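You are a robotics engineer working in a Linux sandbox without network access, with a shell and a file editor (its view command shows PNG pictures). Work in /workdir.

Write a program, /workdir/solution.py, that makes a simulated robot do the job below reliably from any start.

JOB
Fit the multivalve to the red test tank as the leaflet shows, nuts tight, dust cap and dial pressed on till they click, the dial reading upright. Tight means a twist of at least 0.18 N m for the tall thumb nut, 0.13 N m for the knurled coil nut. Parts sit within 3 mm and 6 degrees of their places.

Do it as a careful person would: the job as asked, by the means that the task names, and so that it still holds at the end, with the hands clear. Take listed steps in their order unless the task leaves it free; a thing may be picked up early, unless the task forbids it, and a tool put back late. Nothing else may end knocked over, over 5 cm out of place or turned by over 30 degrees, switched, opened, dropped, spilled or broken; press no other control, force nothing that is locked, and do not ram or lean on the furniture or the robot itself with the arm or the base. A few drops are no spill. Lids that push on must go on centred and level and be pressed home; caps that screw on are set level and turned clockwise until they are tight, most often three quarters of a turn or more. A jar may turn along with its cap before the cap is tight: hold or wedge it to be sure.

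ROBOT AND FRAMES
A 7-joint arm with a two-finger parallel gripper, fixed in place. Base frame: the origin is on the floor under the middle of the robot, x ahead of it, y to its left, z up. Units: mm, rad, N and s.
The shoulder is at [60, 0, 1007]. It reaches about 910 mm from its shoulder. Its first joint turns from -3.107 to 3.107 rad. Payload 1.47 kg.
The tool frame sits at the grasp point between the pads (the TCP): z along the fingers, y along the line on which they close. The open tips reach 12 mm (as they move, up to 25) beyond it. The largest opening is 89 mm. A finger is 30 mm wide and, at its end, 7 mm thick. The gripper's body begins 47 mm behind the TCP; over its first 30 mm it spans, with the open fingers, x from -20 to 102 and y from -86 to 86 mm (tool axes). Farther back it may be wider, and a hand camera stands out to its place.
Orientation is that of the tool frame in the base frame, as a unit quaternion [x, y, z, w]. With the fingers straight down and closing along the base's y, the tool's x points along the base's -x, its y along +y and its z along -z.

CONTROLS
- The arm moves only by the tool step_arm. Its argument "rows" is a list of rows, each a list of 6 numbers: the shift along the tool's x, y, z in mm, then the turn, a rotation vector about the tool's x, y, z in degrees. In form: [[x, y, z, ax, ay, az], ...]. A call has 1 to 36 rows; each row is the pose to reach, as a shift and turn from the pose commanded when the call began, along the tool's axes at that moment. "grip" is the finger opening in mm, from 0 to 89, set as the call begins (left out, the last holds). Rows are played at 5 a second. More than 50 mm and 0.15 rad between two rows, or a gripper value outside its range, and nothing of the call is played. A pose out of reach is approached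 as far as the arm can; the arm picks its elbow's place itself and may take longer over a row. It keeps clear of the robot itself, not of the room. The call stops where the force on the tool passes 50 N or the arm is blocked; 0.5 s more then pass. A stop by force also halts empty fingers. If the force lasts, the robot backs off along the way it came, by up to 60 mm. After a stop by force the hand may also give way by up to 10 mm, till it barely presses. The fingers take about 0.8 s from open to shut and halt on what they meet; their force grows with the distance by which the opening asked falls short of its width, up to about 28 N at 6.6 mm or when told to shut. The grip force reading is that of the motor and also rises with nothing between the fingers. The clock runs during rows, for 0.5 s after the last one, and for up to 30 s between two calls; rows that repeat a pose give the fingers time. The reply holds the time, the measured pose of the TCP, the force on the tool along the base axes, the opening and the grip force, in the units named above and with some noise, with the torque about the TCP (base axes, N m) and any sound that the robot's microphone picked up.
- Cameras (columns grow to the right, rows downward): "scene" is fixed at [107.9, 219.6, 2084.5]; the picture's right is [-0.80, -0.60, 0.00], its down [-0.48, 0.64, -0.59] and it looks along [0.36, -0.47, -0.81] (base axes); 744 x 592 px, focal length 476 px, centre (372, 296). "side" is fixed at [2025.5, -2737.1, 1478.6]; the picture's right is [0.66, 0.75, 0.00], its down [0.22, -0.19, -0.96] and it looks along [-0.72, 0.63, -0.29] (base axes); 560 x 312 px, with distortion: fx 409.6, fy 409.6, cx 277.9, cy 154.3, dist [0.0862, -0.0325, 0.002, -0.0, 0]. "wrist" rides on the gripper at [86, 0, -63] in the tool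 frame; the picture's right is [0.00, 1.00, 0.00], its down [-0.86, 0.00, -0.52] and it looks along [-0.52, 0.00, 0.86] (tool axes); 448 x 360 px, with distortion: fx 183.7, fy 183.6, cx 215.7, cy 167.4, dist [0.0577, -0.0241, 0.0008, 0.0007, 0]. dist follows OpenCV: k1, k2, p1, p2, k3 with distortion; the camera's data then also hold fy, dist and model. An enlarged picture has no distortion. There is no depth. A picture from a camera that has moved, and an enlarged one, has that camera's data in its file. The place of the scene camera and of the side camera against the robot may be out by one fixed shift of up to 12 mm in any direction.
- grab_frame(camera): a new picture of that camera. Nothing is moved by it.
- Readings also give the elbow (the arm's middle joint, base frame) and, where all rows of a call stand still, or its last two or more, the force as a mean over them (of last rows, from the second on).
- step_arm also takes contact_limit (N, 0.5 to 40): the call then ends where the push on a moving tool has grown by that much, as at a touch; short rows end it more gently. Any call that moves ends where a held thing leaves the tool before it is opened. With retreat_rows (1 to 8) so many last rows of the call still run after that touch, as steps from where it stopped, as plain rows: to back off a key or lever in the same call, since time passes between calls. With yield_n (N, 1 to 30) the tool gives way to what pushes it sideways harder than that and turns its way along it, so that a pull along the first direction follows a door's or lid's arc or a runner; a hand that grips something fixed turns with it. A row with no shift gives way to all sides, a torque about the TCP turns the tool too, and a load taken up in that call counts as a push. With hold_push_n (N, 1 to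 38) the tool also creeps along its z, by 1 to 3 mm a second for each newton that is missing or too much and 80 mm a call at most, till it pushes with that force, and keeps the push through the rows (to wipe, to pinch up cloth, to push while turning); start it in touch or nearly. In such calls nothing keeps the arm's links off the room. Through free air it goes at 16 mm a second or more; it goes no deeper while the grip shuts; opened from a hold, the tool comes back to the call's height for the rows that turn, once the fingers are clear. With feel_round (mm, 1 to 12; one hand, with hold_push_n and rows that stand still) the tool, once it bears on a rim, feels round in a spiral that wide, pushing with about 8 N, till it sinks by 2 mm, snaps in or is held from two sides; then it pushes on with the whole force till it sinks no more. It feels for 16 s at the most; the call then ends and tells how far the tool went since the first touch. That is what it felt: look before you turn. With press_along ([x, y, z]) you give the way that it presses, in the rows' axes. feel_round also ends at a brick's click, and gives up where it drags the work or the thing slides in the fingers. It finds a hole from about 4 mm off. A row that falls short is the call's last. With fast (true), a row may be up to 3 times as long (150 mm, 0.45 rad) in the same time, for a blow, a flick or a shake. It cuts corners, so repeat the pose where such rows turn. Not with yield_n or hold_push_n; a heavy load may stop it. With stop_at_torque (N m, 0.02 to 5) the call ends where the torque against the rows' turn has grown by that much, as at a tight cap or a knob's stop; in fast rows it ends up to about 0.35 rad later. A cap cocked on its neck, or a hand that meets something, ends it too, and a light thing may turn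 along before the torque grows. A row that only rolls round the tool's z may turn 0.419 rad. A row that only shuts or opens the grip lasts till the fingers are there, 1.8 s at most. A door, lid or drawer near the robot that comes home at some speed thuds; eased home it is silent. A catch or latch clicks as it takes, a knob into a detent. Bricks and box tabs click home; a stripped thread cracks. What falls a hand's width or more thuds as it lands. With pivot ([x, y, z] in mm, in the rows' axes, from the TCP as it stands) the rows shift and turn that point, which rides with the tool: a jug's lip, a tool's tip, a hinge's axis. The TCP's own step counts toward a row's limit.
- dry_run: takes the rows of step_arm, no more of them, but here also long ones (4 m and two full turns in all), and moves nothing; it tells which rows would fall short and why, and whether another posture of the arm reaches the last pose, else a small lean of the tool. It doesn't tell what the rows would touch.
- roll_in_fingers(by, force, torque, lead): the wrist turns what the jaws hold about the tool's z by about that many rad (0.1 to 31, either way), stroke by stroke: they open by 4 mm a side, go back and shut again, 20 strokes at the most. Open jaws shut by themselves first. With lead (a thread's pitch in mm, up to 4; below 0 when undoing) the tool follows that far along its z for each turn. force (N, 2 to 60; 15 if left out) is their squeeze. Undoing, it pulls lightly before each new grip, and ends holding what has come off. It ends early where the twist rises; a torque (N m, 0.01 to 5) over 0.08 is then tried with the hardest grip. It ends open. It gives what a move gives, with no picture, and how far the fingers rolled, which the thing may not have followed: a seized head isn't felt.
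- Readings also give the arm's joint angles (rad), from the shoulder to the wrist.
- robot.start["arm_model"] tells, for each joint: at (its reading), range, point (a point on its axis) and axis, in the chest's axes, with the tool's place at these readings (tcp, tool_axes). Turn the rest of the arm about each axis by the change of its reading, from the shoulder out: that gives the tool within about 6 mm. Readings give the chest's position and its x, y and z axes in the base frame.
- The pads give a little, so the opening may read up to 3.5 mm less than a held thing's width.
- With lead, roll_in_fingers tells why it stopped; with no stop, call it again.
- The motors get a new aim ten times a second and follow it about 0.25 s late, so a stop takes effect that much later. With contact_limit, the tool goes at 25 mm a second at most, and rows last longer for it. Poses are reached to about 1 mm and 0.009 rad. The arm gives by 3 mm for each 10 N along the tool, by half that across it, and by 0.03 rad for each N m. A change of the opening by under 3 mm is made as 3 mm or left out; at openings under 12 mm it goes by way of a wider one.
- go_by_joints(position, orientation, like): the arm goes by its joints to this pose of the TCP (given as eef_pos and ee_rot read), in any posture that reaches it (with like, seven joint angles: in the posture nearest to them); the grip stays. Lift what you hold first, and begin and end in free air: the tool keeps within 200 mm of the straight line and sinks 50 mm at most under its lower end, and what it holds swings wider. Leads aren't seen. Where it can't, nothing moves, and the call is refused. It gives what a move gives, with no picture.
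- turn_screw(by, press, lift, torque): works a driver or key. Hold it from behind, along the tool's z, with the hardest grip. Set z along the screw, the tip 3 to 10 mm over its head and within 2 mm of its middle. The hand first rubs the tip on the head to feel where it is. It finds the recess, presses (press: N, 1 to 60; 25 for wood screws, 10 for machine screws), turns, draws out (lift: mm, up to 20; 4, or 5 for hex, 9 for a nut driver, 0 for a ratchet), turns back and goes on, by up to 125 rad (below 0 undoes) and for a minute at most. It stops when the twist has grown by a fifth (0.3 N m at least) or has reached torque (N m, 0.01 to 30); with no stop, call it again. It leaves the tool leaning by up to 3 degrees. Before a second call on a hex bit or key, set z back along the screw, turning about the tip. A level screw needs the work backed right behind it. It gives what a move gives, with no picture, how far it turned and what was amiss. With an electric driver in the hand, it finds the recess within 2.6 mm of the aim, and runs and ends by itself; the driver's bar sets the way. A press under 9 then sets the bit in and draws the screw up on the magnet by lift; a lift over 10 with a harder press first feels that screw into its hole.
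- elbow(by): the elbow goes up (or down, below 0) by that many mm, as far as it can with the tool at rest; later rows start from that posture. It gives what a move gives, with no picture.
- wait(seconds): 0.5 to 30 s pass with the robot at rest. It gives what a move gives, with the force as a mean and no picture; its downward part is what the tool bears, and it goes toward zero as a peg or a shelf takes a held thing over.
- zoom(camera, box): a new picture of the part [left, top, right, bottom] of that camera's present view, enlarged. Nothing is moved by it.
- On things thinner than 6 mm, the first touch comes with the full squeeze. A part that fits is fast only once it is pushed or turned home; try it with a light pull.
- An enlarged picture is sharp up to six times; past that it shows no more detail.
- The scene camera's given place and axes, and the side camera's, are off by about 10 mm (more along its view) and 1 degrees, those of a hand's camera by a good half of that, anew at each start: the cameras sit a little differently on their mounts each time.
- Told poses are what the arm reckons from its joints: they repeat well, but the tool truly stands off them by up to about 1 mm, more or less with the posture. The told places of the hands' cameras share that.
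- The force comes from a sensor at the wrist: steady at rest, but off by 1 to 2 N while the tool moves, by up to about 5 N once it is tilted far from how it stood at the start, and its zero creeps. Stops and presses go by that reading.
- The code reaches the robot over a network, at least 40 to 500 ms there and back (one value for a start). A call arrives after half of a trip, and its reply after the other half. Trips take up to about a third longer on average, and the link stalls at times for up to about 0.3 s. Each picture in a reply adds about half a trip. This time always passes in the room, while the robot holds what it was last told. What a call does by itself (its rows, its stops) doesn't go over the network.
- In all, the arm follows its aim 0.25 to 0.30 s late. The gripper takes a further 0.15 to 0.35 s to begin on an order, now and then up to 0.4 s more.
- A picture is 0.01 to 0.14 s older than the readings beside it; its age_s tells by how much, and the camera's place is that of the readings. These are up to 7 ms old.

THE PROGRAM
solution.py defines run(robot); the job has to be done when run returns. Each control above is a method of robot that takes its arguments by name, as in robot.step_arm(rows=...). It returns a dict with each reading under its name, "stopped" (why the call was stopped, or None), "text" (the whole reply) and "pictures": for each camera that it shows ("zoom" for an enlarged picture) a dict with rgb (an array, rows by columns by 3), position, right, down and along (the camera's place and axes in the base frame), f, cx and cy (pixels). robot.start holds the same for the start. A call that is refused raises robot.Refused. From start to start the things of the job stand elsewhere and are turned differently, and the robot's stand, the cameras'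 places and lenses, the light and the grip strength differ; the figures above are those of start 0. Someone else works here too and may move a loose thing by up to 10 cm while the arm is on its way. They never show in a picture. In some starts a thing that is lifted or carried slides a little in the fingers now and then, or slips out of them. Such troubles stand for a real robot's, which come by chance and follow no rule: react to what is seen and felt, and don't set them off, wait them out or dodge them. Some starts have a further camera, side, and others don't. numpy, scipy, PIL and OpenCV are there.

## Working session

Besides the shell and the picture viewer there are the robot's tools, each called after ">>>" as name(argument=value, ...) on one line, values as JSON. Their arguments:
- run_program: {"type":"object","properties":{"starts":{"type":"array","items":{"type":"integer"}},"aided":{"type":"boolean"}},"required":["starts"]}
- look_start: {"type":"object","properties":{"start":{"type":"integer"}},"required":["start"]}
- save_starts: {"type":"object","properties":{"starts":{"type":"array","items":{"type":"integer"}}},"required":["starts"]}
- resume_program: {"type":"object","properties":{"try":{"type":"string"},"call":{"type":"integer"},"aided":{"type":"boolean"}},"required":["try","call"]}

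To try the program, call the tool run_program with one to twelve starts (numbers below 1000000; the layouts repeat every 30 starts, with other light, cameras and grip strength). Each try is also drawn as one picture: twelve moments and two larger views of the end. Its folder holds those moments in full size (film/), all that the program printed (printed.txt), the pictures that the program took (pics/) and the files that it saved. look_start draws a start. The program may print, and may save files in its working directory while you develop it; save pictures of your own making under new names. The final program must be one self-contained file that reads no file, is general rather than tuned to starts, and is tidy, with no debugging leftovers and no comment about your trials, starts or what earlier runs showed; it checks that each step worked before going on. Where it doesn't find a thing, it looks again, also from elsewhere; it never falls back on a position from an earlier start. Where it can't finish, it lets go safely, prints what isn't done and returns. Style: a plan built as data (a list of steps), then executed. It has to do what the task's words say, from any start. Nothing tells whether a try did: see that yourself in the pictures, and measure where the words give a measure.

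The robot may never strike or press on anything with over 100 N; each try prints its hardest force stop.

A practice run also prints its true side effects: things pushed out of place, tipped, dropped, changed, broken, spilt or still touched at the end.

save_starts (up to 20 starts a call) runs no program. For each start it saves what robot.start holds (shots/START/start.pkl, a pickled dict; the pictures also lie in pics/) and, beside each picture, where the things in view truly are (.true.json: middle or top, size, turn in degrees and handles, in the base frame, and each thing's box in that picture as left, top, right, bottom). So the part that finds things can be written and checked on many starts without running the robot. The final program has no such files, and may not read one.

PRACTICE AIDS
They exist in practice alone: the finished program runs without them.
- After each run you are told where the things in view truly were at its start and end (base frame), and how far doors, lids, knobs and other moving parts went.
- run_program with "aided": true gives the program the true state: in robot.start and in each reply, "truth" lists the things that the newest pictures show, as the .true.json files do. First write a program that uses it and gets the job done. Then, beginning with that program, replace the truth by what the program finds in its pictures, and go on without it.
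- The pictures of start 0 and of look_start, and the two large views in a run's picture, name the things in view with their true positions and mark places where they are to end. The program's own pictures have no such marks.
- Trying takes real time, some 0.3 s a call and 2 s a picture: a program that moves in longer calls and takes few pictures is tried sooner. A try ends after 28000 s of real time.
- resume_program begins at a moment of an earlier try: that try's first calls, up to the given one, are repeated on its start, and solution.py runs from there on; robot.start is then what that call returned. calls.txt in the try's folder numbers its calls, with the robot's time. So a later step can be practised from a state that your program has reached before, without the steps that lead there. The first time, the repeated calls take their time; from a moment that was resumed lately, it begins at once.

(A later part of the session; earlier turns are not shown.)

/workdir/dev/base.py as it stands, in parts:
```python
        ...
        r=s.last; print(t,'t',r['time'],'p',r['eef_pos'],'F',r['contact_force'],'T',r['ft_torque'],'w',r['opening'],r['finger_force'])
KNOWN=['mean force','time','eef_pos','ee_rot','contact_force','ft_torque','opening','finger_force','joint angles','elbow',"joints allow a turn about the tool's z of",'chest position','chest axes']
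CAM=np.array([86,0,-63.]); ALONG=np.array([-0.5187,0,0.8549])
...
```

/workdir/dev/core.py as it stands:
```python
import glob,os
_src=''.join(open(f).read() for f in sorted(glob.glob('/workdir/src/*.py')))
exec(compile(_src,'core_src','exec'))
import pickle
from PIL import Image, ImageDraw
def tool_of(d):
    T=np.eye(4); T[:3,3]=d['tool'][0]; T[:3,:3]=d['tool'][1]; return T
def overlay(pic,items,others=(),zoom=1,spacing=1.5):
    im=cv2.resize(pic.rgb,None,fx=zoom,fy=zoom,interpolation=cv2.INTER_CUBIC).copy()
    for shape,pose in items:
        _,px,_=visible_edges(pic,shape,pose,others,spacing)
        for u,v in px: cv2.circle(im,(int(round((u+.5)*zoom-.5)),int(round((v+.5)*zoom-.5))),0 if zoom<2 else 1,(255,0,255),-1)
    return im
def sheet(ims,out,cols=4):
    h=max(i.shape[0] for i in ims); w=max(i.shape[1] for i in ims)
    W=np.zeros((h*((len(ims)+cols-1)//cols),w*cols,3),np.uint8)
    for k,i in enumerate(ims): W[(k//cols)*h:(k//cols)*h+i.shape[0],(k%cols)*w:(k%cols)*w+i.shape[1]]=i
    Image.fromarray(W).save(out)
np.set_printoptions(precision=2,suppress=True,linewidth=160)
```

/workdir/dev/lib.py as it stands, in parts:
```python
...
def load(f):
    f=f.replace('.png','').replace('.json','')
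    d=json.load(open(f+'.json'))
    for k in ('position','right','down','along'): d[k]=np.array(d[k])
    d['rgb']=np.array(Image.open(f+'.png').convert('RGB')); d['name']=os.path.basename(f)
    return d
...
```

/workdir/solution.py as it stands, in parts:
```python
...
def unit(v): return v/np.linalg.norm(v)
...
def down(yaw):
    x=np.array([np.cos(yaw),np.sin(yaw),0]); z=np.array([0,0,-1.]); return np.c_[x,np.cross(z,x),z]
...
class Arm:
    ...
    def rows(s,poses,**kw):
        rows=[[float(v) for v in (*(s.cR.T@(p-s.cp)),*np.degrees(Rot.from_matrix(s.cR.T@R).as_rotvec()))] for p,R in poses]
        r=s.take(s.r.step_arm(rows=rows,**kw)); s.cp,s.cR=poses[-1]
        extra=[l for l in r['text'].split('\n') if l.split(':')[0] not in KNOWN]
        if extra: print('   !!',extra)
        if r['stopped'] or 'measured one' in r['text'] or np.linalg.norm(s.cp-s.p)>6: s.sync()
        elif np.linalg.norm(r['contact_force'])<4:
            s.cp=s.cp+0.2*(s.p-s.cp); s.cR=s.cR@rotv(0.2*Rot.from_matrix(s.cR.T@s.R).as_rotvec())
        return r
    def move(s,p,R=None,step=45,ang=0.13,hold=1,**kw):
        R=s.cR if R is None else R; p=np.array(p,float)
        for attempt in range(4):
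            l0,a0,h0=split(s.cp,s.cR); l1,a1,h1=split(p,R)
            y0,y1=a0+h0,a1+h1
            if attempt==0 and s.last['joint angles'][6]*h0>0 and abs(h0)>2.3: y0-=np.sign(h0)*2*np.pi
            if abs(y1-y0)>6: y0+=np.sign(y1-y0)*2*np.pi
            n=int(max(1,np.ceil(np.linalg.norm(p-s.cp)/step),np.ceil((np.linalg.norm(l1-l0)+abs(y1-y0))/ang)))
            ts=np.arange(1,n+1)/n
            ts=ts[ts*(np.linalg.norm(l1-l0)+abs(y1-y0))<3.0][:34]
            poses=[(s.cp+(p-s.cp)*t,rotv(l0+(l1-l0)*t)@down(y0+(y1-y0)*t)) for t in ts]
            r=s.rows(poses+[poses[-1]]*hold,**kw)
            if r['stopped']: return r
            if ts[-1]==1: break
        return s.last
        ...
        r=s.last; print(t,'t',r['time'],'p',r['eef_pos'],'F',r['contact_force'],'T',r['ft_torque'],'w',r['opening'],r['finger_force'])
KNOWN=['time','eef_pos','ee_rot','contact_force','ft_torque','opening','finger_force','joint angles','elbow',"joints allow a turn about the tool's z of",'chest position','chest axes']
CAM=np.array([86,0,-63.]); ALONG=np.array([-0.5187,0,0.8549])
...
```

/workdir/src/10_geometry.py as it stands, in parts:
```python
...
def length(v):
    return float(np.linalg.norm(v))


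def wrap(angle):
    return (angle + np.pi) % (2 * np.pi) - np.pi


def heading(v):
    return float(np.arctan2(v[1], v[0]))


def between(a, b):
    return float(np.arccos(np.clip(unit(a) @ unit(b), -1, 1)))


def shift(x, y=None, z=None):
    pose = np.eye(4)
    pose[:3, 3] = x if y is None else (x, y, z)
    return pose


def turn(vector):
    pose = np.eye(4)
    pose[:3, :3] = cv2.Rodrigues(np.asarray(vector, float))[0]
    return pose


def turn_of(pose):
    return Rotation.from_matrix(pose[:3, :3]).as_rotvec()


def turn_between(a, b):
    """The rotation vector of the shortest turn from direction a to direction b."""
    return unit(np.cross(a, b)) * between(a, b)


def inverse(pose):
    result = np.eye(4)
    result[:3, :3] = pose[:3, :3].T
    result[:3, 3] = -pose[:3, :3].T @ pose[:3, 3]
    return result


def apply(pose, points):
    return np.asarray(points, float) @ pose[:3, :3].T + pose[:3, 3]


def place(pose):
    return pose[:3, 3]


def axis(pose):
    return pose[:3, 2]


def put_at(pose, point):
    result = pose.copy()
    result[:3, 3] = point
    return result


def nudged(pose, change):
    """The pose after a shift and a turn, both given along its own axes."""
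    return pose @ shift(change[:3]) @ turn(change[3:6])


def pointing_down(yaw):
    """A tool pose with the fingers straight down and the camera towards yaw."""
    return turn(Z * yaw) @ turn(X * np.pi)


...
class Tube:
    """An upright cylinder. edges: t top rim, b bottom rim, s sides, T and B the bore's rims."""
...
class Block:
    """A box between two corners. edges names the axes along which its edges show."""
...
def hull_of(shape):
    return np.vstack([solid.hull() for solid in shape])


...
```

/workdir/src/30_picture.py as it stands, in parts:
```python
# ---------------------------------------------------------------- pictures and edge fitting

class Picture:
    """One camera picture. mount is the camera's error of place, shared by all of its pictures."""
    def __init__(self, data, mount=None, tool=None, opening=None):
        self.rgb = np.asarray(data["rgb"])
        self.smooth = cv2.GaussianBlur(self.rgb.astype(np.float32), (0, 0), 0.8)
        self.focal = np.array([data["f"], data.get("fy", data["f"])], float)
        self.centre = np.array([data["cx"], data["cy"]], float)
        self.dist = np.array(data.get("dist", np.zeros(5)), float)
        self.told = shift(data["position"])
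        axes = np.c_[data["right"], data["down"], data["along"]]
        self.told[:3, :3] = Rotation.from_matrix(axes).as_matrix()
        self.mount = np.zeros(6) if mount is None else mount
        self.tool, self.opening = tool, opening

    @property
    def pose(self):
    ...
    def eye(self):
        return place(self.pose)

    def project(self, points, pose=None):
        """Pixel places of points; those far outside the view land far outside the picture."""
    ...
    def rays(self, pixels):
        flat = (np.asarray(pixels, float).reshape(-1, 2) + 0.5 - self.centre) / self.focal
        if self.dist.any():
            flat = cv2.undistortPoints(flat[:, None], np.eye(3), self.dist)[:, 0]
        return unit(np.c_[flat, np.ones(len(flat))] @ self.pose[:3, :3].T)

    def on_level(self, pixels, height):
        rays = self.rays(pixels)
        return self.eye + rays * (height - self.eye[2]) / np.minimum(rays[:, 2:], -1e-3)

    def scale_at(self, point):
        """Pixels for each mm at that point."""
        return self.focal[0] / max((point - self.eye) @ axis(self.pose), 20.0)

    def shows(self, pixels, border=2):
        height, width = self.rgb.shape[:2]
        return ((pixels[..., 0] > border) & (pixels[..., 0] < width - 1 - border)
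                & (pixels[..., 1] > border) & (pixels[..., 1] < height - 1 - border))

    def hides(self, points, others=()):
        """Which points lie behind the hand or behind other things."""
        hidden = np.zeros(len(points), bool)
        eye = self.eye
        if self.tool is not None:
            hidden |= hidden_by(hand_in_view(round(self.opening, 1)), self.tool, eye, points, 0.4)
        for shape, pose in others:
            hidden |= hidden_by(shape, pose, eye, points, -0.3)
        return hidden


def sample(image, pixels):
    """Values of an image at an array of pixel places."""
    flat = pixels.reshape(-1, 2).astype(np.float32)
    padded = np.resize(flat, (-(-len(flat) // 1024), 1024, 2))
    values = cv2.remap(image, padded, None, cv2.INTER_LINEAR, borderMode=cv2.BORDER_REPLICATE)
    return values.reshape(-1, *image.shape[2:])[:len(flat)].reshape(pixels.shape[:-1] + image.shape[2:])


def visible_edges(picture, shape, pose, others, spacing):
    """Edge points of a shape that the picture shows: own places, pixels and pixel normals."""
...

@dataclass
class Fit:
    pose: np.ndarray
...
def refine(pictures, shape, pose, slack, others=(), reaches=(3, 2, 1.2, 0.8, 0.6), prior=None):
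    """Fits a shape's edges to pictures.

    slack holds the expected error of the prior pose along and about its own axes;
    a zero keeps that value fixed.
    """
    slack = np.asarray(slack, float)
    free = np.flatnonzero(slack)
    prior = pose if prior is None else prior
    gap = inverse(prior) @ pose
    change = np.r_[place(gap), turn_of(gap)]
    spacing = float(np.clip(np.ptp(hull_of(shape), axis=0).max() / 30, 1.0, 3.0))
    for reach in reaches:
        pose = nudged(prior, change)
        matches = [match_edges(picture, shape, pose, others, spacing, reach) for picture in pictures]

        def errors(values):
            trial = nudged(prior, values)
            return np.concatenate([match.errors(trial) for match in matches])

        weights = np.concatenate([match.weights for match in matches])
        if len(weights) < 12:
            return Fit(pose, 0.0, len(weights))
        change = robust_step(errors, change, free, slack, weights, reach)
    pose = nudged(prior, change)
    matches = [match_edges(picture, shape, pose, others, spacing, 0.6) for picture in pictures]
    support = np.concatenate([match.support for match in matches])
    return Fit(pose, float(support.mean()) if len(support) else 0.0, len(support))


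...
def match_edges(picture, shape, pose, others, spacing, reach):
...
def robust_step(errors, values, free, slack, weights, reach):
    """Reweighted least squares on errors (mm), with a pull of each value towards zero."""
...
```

View /workdir/pics/a.png

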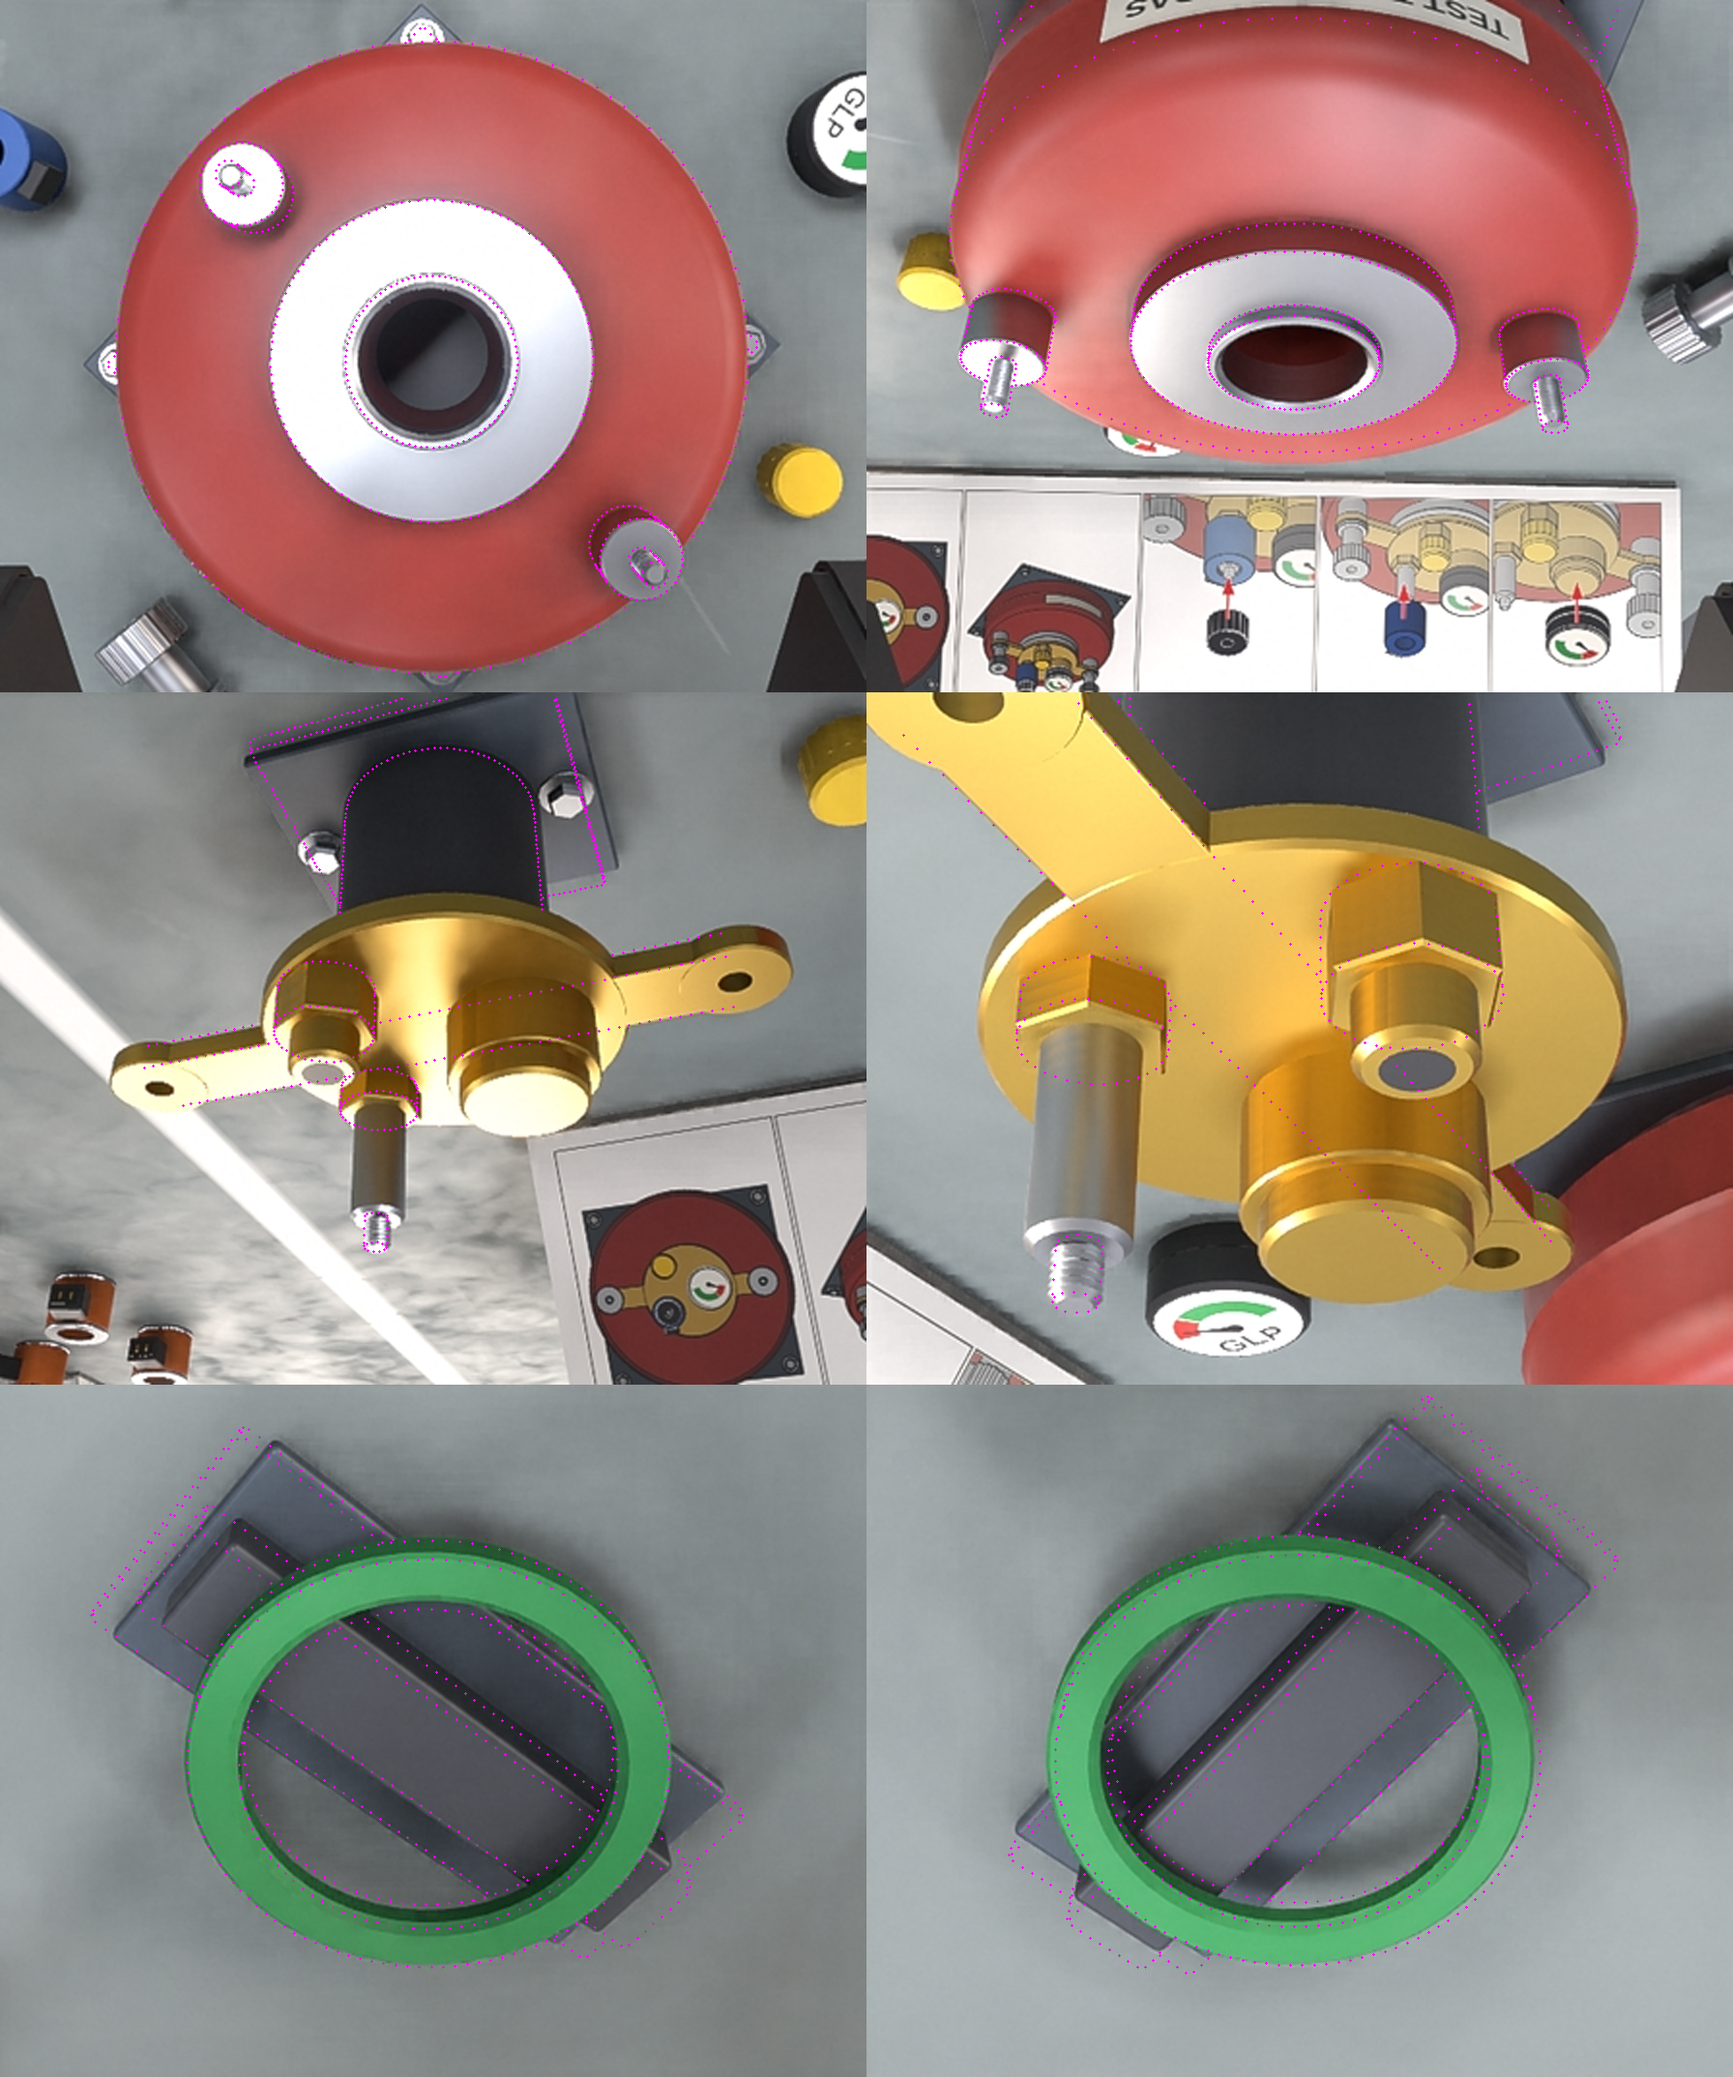

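```bash
cd /workdir; cat > src/20_shapes.py <<'EOF'
# ---------------------------------------------------------------- the things of the job
# The tank's frame lies on its flange: x along the studs, y away from the label, z up.
# A part's frame lies on its axis at its underside; the valve's lies on top of its flange.

TANK_HEIGHT = 70.0
TANK_RADIUS = 85.0
STUDS = (-62.7, 70.3)
VALVE_SEAT = 11.0
DIAL_BOSS = (-17.5, 0.0)
FILLER = (17.8, -23.2)
COIL_POST = (20.8, 17.2)

TANK = (Tube(0, 0, 40.1, -8, 0, edges="t"),
        Tube(0, 0, 20.3, 0, 2.5, 17.9, "T"),
        *(Tube(x, 0, 9.9, -18, 4.8, edges="t") for x in STUDS),
        *(Tube(x, 0, 2.6, 5, 18, edges="") for x in STUDS),
        Tube(0, 0, TANK_RADIUS, -66, -17, edges=""),
        Tube(0, 0, 76, -17, -10, edges=""),
        Block((-78, -78, -70), (78, 78, -66), ""),
        *(Tube(x, y, 7.5, -66, -60, edges="") for x in (-67, 67) for y in (-67, 67)))

VALVE = (Tube(0, 0, 39.9, -5.8, 0),
         *(Tube(x, 0, 11.3, -5.8, 0, 3.3, "tsbT") for x in STUDS),
         Block((-55, -9, -5.8), (-39, 9, 0), "x"),
         Block((39, -9, -5.8), (63, 9, 0), "x"),
         Tube(*DIAL_BOSS, 16.1, 0, 14.8, edges="ts"),
         Tube(*DIAL_BOSS, 13.6, 14.8, 20.4, edges="t"),
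         Tube(*FILLER, 9.7, 0, 11, edges=""),
         Tube(*FILLER, 7.0, 11, 20.5, 4.0, "sT"),
         Tube(*COIL_POST, 8.7, 0, 6.5, edges=""),
         Tube(*COIL_POST, 6.0, 6.5, 32.8, edges="ts"),
         Tube(*COIL_POST, 2.5, 32.8, 40, edges=""),
         Tube(0, 0, 16, -62, -5.8, edges=""))
VALVE_STAND = (Tube(0, 0, 24.5, 0, 64, edges=""), Block((-42, -34, 0), (42, 34, 9), ""))

RING = (Tube(0, 0, 28, 0.4, 4.6, 21.4, "tsbTB"),)
RING_STAND = (Block((-42, -10, 0), (42, 10, 11), ""), Block((-45, -20, 0), (45, 20, 3), ""))

THUMB_NUT = (Tube(0, 0, 10.8, 0, 3.2, 3.3, "tsbB"),
             Tube(0, 0, 7.5, 3.2, 22, edges="s"),
             Tube(0, 0, 12.9, 22, 35, 2.8, "tsbT"))
DUST_CAP = (Tube(0, 0, 10.9, 0, 10, 8.0, "sbB"), Tube(0, 0, 10.9, 10, 15.8, edges="ts"))
DIAL = (Tube(0, 0, 18.5, 0, 6.5, 14.3, "sbB"), Tube(0, 0, 18.5, 6.5, 15.3, edges="s"),
        Tube(0, 0, 17.2, 15.3, 16.2, edges="t"))
COIL = (Tube(0, 0, 14, 0.2, 26.8, 6.6, "tsbTB"), Block((-6, 12, 13), (6, 18, 25)))
COIL_NUT = (Tube(0, 0, 11.2, 0.2, 14.8, 3.0, "tsbT"),)

# The leaflet's frame lies at the middle of its foot, leaning back with the board.
LEAFLET_LEAN = turn(-X * 33 * DEG)
LEAFLET = (Block((-210, 0, 0), (210, 2, 315)),)
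LEAFLET_ROOM = (Block((-210, 0, 0), (210, 110, 315)),)


def tip_reach(opening):
    """How far the fingertips stand beyond the TCP."""
    return float(np.sqrt(55.0 ** 2 - ((opening - 18) / 2) ** 2) - 30)


@lru_cache(maxsize=64)
def hand_in_view(opening):
    """The fingers and the gripper's body, as far as the wrist camera sees them."""
    tip, half = tip_reach(opening), opening / 2
    solids = [Block((-24, -54, -150), (24, 54, -46))]
    for side in (-1, 1):
        for x, inner, outer, low, high in ((16, 0, 7, tip - 42, tip), (8, 7, 14, tip - 55, tip - 8),
                                           (15, -4, 43, -75, tip - 42)):
            ys = sorted((side * (half + inner), side * (half + outer)))
            solids.append(Block((-x, ys[0], low), (x, ys[1], high)))
    return tuple(solids)


EOF
python3 - <<'EOF'
s=open('/workdir/src/30_picture.py').read()
s=s.replace('''        self.tool, self.opening = tool, opening
''','''        self.tool, self.opening = tool, opening
        self.slopes = {}
''')
s=s.replace('''    def hides(self, points, others=()):''','''    def slope_field(self, blur):
        """Products of the colour slopes (uu, uv, vv) after a blur of that many pixels."""
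        blur = round(max(blur, 0.7) * 2) / 2
        if blur not in self.slopes:
            image = cv2.GaussianBlur(np.sqrt(self.rgb.astype(np.float32) + 8) * 22, (0, 0), blur)
            du, dv = (cv2.Sobel(image, -1, *order) * (blur / 8) for order in ((1, 0), (0, 1)))
            self.slopes[blur] = np.dstack([(a * b).mean(2) for a, b in ((du, du), (du, dv), (dv, dv))])
        return self.slopes[blur]

    def hides(self, points, others=()):''')
s=s.replace('''@dataclass
class Fit:''','''def grid(step, *reaches):
    """Shifts on a regular grid, up to the given reach along each axis."""
    axes = [np.arange(-(reach // step), reach // step + 1) * step for reach in reaches]
    return np.stack(np.meshgrid(*axes, indexing="ij"), -1).reshape(-1, len(axes))


def edge_scores(pictures, shape, pose, shifts, step, others=()):
    """How well the shape's edges meet those of the pictures, for each shift of the pose."""
    total, count = np.zeros(len(shifts)), 0
    spacing = float(np.clip(np.ptp(hull_of(shape), axis=0).max() / 14, 1.8, 16.0))
    for picture in pictures:
        points, _, normals = visible_edges(picture, shape, pose, others, spacing)
        if len(points):
            pixels = picture.project(apply(pose, points) + shifts[:, None])
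            field = sample(picture.slope_field(0.6 * step * picture.scale_at(place(pose))), pixels)
            u, v = normals.T
            across = np.maximum(field[..., 0] * u * u + 2 * field[..., 1] * u * v + field[..., 2] * v * v, 0)
            along = np.sqrt(np.maximum(field[..., 0] + field[..., 2] - across, 0))
            across = np.sqrt(across)
            total += (np.maximum(across - along, 0) / (across + 5) * picture.shows(pixels)).sum(1)
            count += len(points)
    return total / (count + 10)


def search(pictures, shape, poses, shifts, step, others=(), keep=1):
    """The best of the poses, each at its best shift, as (score, pose) pairs."""
    found = []
    for pose in poses:
        scores = edge_scores(pictures, shape, pose, shifts, step, others)
        found.append((float(scores.max()), shift(shifts[scores.argmax()]) @ pose))
    return sorted(found, key=lambda pair: -pair[0])[:keep]


@dataclass
class Fit:''')
s=s.replace("    spacing = float(np.clip(np.ptp(hull_of(shape), axis=0).max() / 30, 1.0, 3.0))","    spacing = float(np.clip(np.ptp(hull_of(shape), axis=0).max() / 40, 1.0, 2.0))")
open('/workdir/src/30_picture.py','w').write(s)
EOF
cat > src/40_arm.py <<'EOF'
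# ---------------------------------------------------------------- the arm

class Setback(Exception):
    """A step did not go as planned and has to be tried anew."""


class Dropped(Setback):
    """The held part has left the fingers."""


class Arm:
    """Moves the tool to poses in the base frame and keeps the latest readings."""

    def __init__(self, robot):
        self.robot = robot
        self.sounds = []
        self._take(robot.start)
        self.aim = self.pose
        model = robot.start["arm_model"]
        joints = np.array(model["point"])
        self.shoulder = np.array(robot.start["chest position"]) + joints[0]
        self.upper_arm = length(joints[3] - joints[1])
        self.forearm = length(joints[5] - joints[3])
        hand_axis = np.array(model["axis"][6])
        hand = np.array(model["tcp"]) - joints[5]
        self.hand_length = float(hand @ hand_axis)
        self.hand_offset = length(hand - hand_axis * self.hand_length)

    def _take(self, reply):
        self.reply = reply
        self.pose = shift(reply["eef_pos"])
        self.pose[:3, :3] = Rotation.from_quat(reply["ee_rot"]).as_matrix()
        self.opening = reply["opening"]
        self.force = np.array(reply.get("mean force", reply["contact_force"]), float)
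        self.sounds += [line for line in reply["text"].splitlines() if line.startswith("heard")]

    def heard(self, sound):
        return any(sound in line for line in self.sounds)

    def call(self, control, **arguments):
        """Runs a control that steers by itself; the aim is then where the tool stands."""
        self._take(getattr(self.robot, control)(**arguments))
        self.aim = self.pose
        return self.reply

    def rows(self, poses, start=None):
        back = inverse(self.aim if start is None else start)
        return [[round(float(value), 3) for value in (*place(back @ pose), *turn_of(back @ pose) / DEG)]
                for pose in poses]

    def step(self, poses, **options):
        """One step_arm call through the poses; returns why it stopped, if it did."""
        self._take(self.robot.step_arm(rows=self.rows(poses), **options))
        gap = inverse(poses[-1]) @ self.pose
        if self.reply["stopped"] or "measured one" in self.reply["text"] or length(place(gap)) > 8:
            self.aim = self.pose
        elif length(self.force) < 4:
            self.aim = nudged(poses[-1], 0.2 * np.r_[place(gap), turn_of(gap)])
        else:
            self.aim = poses[-1]
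        stop = self.reply["stopped"] or ""
        if "left the tool" in stop:
            raise Dropped("the part slipped out of the fingers")
        return stop

    def bearing(self, point):
        return heading(point - self.shoulder)

    def angles(self, pose):
        """The tool's lean from straight down, and its yaw, counted on from the arm's bearing."""
        lean = turn_between(-Z, axis(pose))
        yaw = heading((turn(-lean) @ pose)[:3, 0])
        bearing = self.bearing(place(pose))
        return lean, bearing + wrap(yaw - bearing)

    def path(self, start, end, stride=45.0, swing=0.13):
        """Poses from start to end, along a straight line, that keep the wrist off its stop."""
        (lean0, yaw0), (lean1, yaw1) = self.angles(start), self.angles(end)
        if start is self.aim:
            roll = self.reply["joint angles"][6]
            yaw0 += 2 * np.pi * np.round((self.bearing(place(start)) - roll - yaw0) / (2 * np.pi))
        if length(turn_of(inverse(start) @ end)) < 0.1:
            yaw1 = yaw0 + wrap(yaw1 - yaw0)
        way = place(end) - place(start)
        count = int(max(length(way) / stride, (length(lean1 - lean0) + abs(yaw1 - yaw0)) / swing)) + 1
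        return [shift(place(start) + way * t) @ turn(lean0 + (lean1 - lean0) * t)
                @ pointing_down(yaw0 + (yaw1 - yaw0) * t) for t in np.arange(1, count + 1) / count]

    def follow(self, poses, **options):
        """Plays poses in as many calls as they need; returns why it stopped, if it did."""
        while poses:
            count = min(len(poses), 35)
            turned = [length(turn_of(inverse(self.aim) @ pose)) > 2.8 for pose in poses[:count]]
            count = turned.index(True) + 1 if any(turned) else count
            part, poses = poses[:count], poses[count:]
            stop = self.step(part if poses else part + part[-1:], **options)
            if stop or length(place(self.pose) - place(part[-1])) > 8:
                return stop or "fell short"
        return ""

    def go(self, *waypoints, stride=45.0, **options):
        poses, start = [], self.aim
        for end in waypoints:
            poses += self.path(start, end, stride)
            start = end
        stop = self.follow(poses, **options)
        if stop:
            raise Setback(f"the arm did not get through: {stop}")

    def grip(self, opening, rows=1):
        self.step([self.aim] * rows, grip=float(np.clip(opening, 0, 89)))

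    def posture(self, pose):
        """Wrist place, stretch, wrist twist, bend and roll with the elbow up (approximate)."""
        z = axis(pose)
        outward = turn(turn_between(-Z, z))[:3, :3] @ unit((place(pose) - self.shoulder) * (1, 1, 0))
        for _ in range(5):
            wrist = place(pose) - z * self.hand_length - outward * self.hand_offset
            stretch = length(wrist - self.shoulder)
            line = unit(wrist - self.shoulder)
            side = unit(np.cross(Z, line))
            cosine = (stretch ** 2 + self.forearm ** 2 - self.upper_arm ** 2) / (2 * stretch * self.forearm)
            forearm = turn(side * (np.arccos(np.clip(cosine, -1, 1)) - 0.22))[:3, :3] @ line
            across = unit(forearm - z * (forearm @ z))
            outward = unit(outward + across * np.sign(across @ outward + 1e-9))
        twist = between(np.cross(outward, z), side)
        bend = np.arctan2(forearm @ outward, forearm @ z)
        return wrist, stretch, twist, float(bend), between(outward, pose[:3, 0])


EOF
cat > src/50_eye.py <<'EOF'
# ---------------------------------------------------------------- the wrist camera

class Eye:
    """Takes wrist pictures and knows where the camera truly sits on the hand."""

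    def __init__(self, robot, arm):
        self.robot, self.arm = robot, arm
        self.mount = np.zeros(6)
        self.first = Picture(robot.start["pictures"]["wrist"], self.mount, arm.pose, arm.opening)
        self.on_hand = inverse(arm.pose) @ self.first.told

    def camera(self, tool):
        return nudged(tool @ self.on_hand, self.mount)

    def wide(self):
        data = self.robot.grab_frame(camera="wrist")["pictures"]["wrist"]
        return Picture(data, self.mount, self.arm.pose, self.arm.opening)

    def close(self, point, radius):
        """An enlarged picture of a ball round the point."""
        camera = self.camera(self.arm.pose)
        size = np.array(self.first.rgb.shape[1::-1], float)
        middle = self.first.project(point, camera)
        ball = self.first.project(point + radius * np.vstack([camera[:3, :2].T, -camera[:3, :2].T]), camera)
        half = size * min((np.abs(ball - middle).max(0) / size).max(), 0.5)
        half = np.maximum(half, size / 12)
        middle = np.clip(middle, half, size - half)
        box = [int(round(value)) for value in (*(middle - half), *(middle + half))]
        data = self.robot.zoom(camera="wrist", box=box)["pictures"]["zoom"]
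        return Picture(data, self.mount, self.arm.pose, self.arm.opening)

    def viewpoint(self, point, yaw, pitch, distance):
        """The tool pose that has the point in mid-picture, leaning as far as the reach needs.

        yaw counts from the arm's bearing; pitch turns the view towards straight down.
        """
        bearing = self.arm.bearing(point)
        for lean in np.arange(0, 60, 3) * DEG:
            tool = (turn(Z * bearing) @ turn(-Y * lean) @ pointing_down(yaw) @ turn(Y * pitch))
            camera = tool @ self.on_hand
            tool = put_at(tool, point - axis(camera) * distance - place(camera))
            if self.arm.posture(tool)[1] < EASY_STRETCH:
                break
        return tool

    def calibrate(self, views, shape, pose):
        """Solves for the camera's mount and the pose of a shape from (picture, own fit) views."""
        slack = np.array([6, 6, 6, 0.015, 0.015, 0.015, 20, 20, 20, 0, 0, 0.1])
        values = np.r_[self.mount, np.zeros(6)]
        matches = [match_edges(picture, shape, fit, (), 2.0, 0.8) for picture, fit in views]
        for reach in (12, 6, 3, 1.5, 1.0, 0.8):
            if reach < 2:
                current = nudged(pose, values[6:])
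                matches = [match_edges(picture, shape, current, (), 2.0, reach) for picture, _ in views]

            def errors(trial):
                return np.concatenate([match.errors(nudged(pose, trial[6:]), nudged(match.picture.told, trial[:6]))
                                       for match in matches])

            weights = np.concatenate([match.weights for match in matches]) * max(reach, 0.8) ** 2
            values = robust_step(errors, values, np.flatnonzero(slack), slack, weights, reach)
            self.mount[:] = values[:6]
        support = np.concatenate([match.support for match in matches])
        return Fit(nudged(pose, values[6:]), float(support.mean()), len(support))


def red_discs(picture):
    """Places of red discs that would be as wide as the tank, the largest in the picture first."""
    red, green, blue = picture.smooth.transpose(2, 0, 1)
    mask = ((red > 1.35 * green + 6) & (red > 1.35 * blue + 6) & (green < 1.35 * blue + 10)).astype(np.uint8)
    mask = cv2.morphologyEx(mask, cv2.MORPH_OPEN, np.ones((3, 3), np.uint8))
    places = []
    for contour in sorted(cv2.findContours(mask, cv2.RETR_EXTERNAL, cv2.CHAIN_APPROX_NONE)[0],
                          key=cv2.contourArea, reverse=True)[:5]:
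        if cv2.contourArea(contour) < 400:
            break
        hull = cv2.convexHull(contour)[:, 0]
        if picture.rays(hull)[:, 2].max() > -0.25:
            continue
        flat = (picture.on_level(hull, picture.eye[2] - 100) - picture.eye)[:, :2]
        middle, sides, _ = cv2.minAreaRect(flat.astype(np.float32))
        if min(sides) > 0.6 * max(sides):
            scale = 2 * TANK_RADIUS / np.sqrt(sides[0] * sides[1])
            places.append(picture.eye + np.r_[middle, -100] * scale + Z * 22)
    return places


def fit_tank(picture, guess, yaws, reach):
    """The tank's pose in one picture, searched for near a guess."""
    ray = unit(guess - picture.eye)
    steps = grid(2.5, reach, reach, 2.5 * (reach // 4))
    shifts = steps * (1, 1, 0) + steps[:, 2:] * 2.5 * ray
    [(_, pose)] = search([picture], TANK[:2] + TANK[6:], [shift(guess)], shifts, 2.5)
    pose = refine([picture], TANK[:2] + TANK[6:], pose, (8, 8, 12, 0, 0, 0), reaches=(3, 2, 1)).pose
    tries = search([picture], TANK, [pose @ turn(Z * yaw) for yaw in yaws], grid(1.5, 1.5, 1.5, 0), 1.5, keep=3)
    fits = [refine([picture], TANK, pose, (5, 5, 8, 0.02, 0.02, 0.05)) for _, pose in tries]
    return max(fits, key=lambda fit: fit.quality)


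EASY_STRETCH = 628.0


EOF
cat > dev/build.py <<'EOF'
import glob,sys
src=''.join(open(f).read() for f in sorted(glob.glob('/workdir/src/*.py')))
for f in sys.argv[1:]: src+='\n\n'+open(f).read()
open('/workdir/solution.py','w').write(src.rstrip('\n')+'\n')
EOF
cat > dev/t1.py <<'EOF'
import sys; sys.path.insert(0,'/workdir/dev')
from core import *
import json,time
class R: pass
for i in range(20):
    r=R(); r.start=pickle.load(open(f'shots/{i}/start.pkl','rb'))
    t=[o for o in json.load(open(f'shots/{i}/pics/000_scene.true.json'))['things'] if o['name']=='multivalve'][0]
    T=shift(t['centre'][0],t['centre'][1],810)@turn(Z*t['yaw']*DEG)@shift(-213.5,-40,0)
    a=Arm(r); e=Eye(r,a)
    print(i,place(T),[ (p-place(T)).round() for p in red_discs(e.first)], np.round(a.posture(a.pose)[1:],2), r.start['joint angles'][4:])
EOF
python3 dev/t1.py
```

```text
0 [728.75  34.68 810.  ] [array([-39., -17.,  39.])] [476.3    0.     1.94   2.88] [0.11, 1.51, 2.782]
1 [657.75 105.68 810.  ] [array([-46.,   0.,  40.])] [400.39   0.     1.88   2.7 ] [-0.272, 1.485, -2.41]
2 [390.5 590.  810. ] [] [388.55   0.     1.73   2.98] [-0.616, 1.513, -2.389]
3 [657.75  34.68 810.  ] [array([-21., -25.,  25.])] [488.59   0.     1.81   2.6 ] [0.003, 1.367, 2.602]
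4 [622.75 141.68 810.  ] [array([-8., 12.,  6.])] [490.38   0.     1.95   2.45] [-0.009, 1.511, -2.443]
5 [540.5 140.  810. ] [array([-3.,  2., 13.]), array([ 61., 487., -52.])] [434.5    0.     1.74   2.63] [-0.147, 1.306, -2.496]
6 [693.75  70.68 810.  ] [array([-59., -64.,  55.])] [487.45   0.     1.71   2.47] [0.002, 1.271, 2.468]
7 [440.5 490.  810. ] [array([ -7., -42.,  20.])] [402.67   0.     1.86   2.79] [-0.36, 1.503, -2.419]
8 [728.75  34.68 810.  ] [array([-43.,   5.,  21.])] [383.23   0.     1.8    3.11] [-0.75, 1.758, -2.384]
9 [490.5 290.  810. ] [array([-37.,  13.,  40.])] [517.59   0.     1.89   1.87] [0.0, 1.45, -1.868]
10 [410.75 353.68 810.  ] [array([ 7., -1.,  0.]), array([ 386.,  745., -170.])] [519.15   0.     1.85   2.35] [-0.002, 1.41, -2.346]
11 [340.5 540.  810. ] [array([-45.,  -3.,  31.])] [461.36   0.     1.75   1.44] [0.002, 1.311, -1.44]
12 [587.75 105.68 810.  ] [array([  7.,  -4., -12.])] [478.81   0.     1.71   3.1 ] [-0.583, 1.433, -2.655]
13 [622.75 140.68 810.  ] [array([-24., -28.,  21.])] [463.36   0.     1.95   2.75] [0.063, 1.511, 2.693]
14 [490.  409.5 810. ] [array([ 0., -7.,  9.])] [460.92   0.     1.68   2.54] [0.0, 1.241, -2.538]
15 [693.75  -0.32 810.  ] [array([-33., -20.,  22.])] [463.11   0.     1.86   2.62] [0.049, 1.417, 2.576]
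16 [622.75  70.68 810.  ] [array([-25.,  19.,  40.])] [497.01   0.     1.85   2.45] [-0.002, 1.407, -2.45]
17 [657.75 176.68 810.  ] [array([-24., -34.,  24.])] [451.69   0.     1.81   2.85] [0.099, 1.375, 2.763]
18 [693.75 -71.32 810.  ] [] [374.01   0.     1.82   2.72] [-0.302, 1.433, -2.412]
19 [657.75  34.68 810.  ] [] [424.03   0.     1.85   2.27] [0.0, 1.403, 2.269]
```

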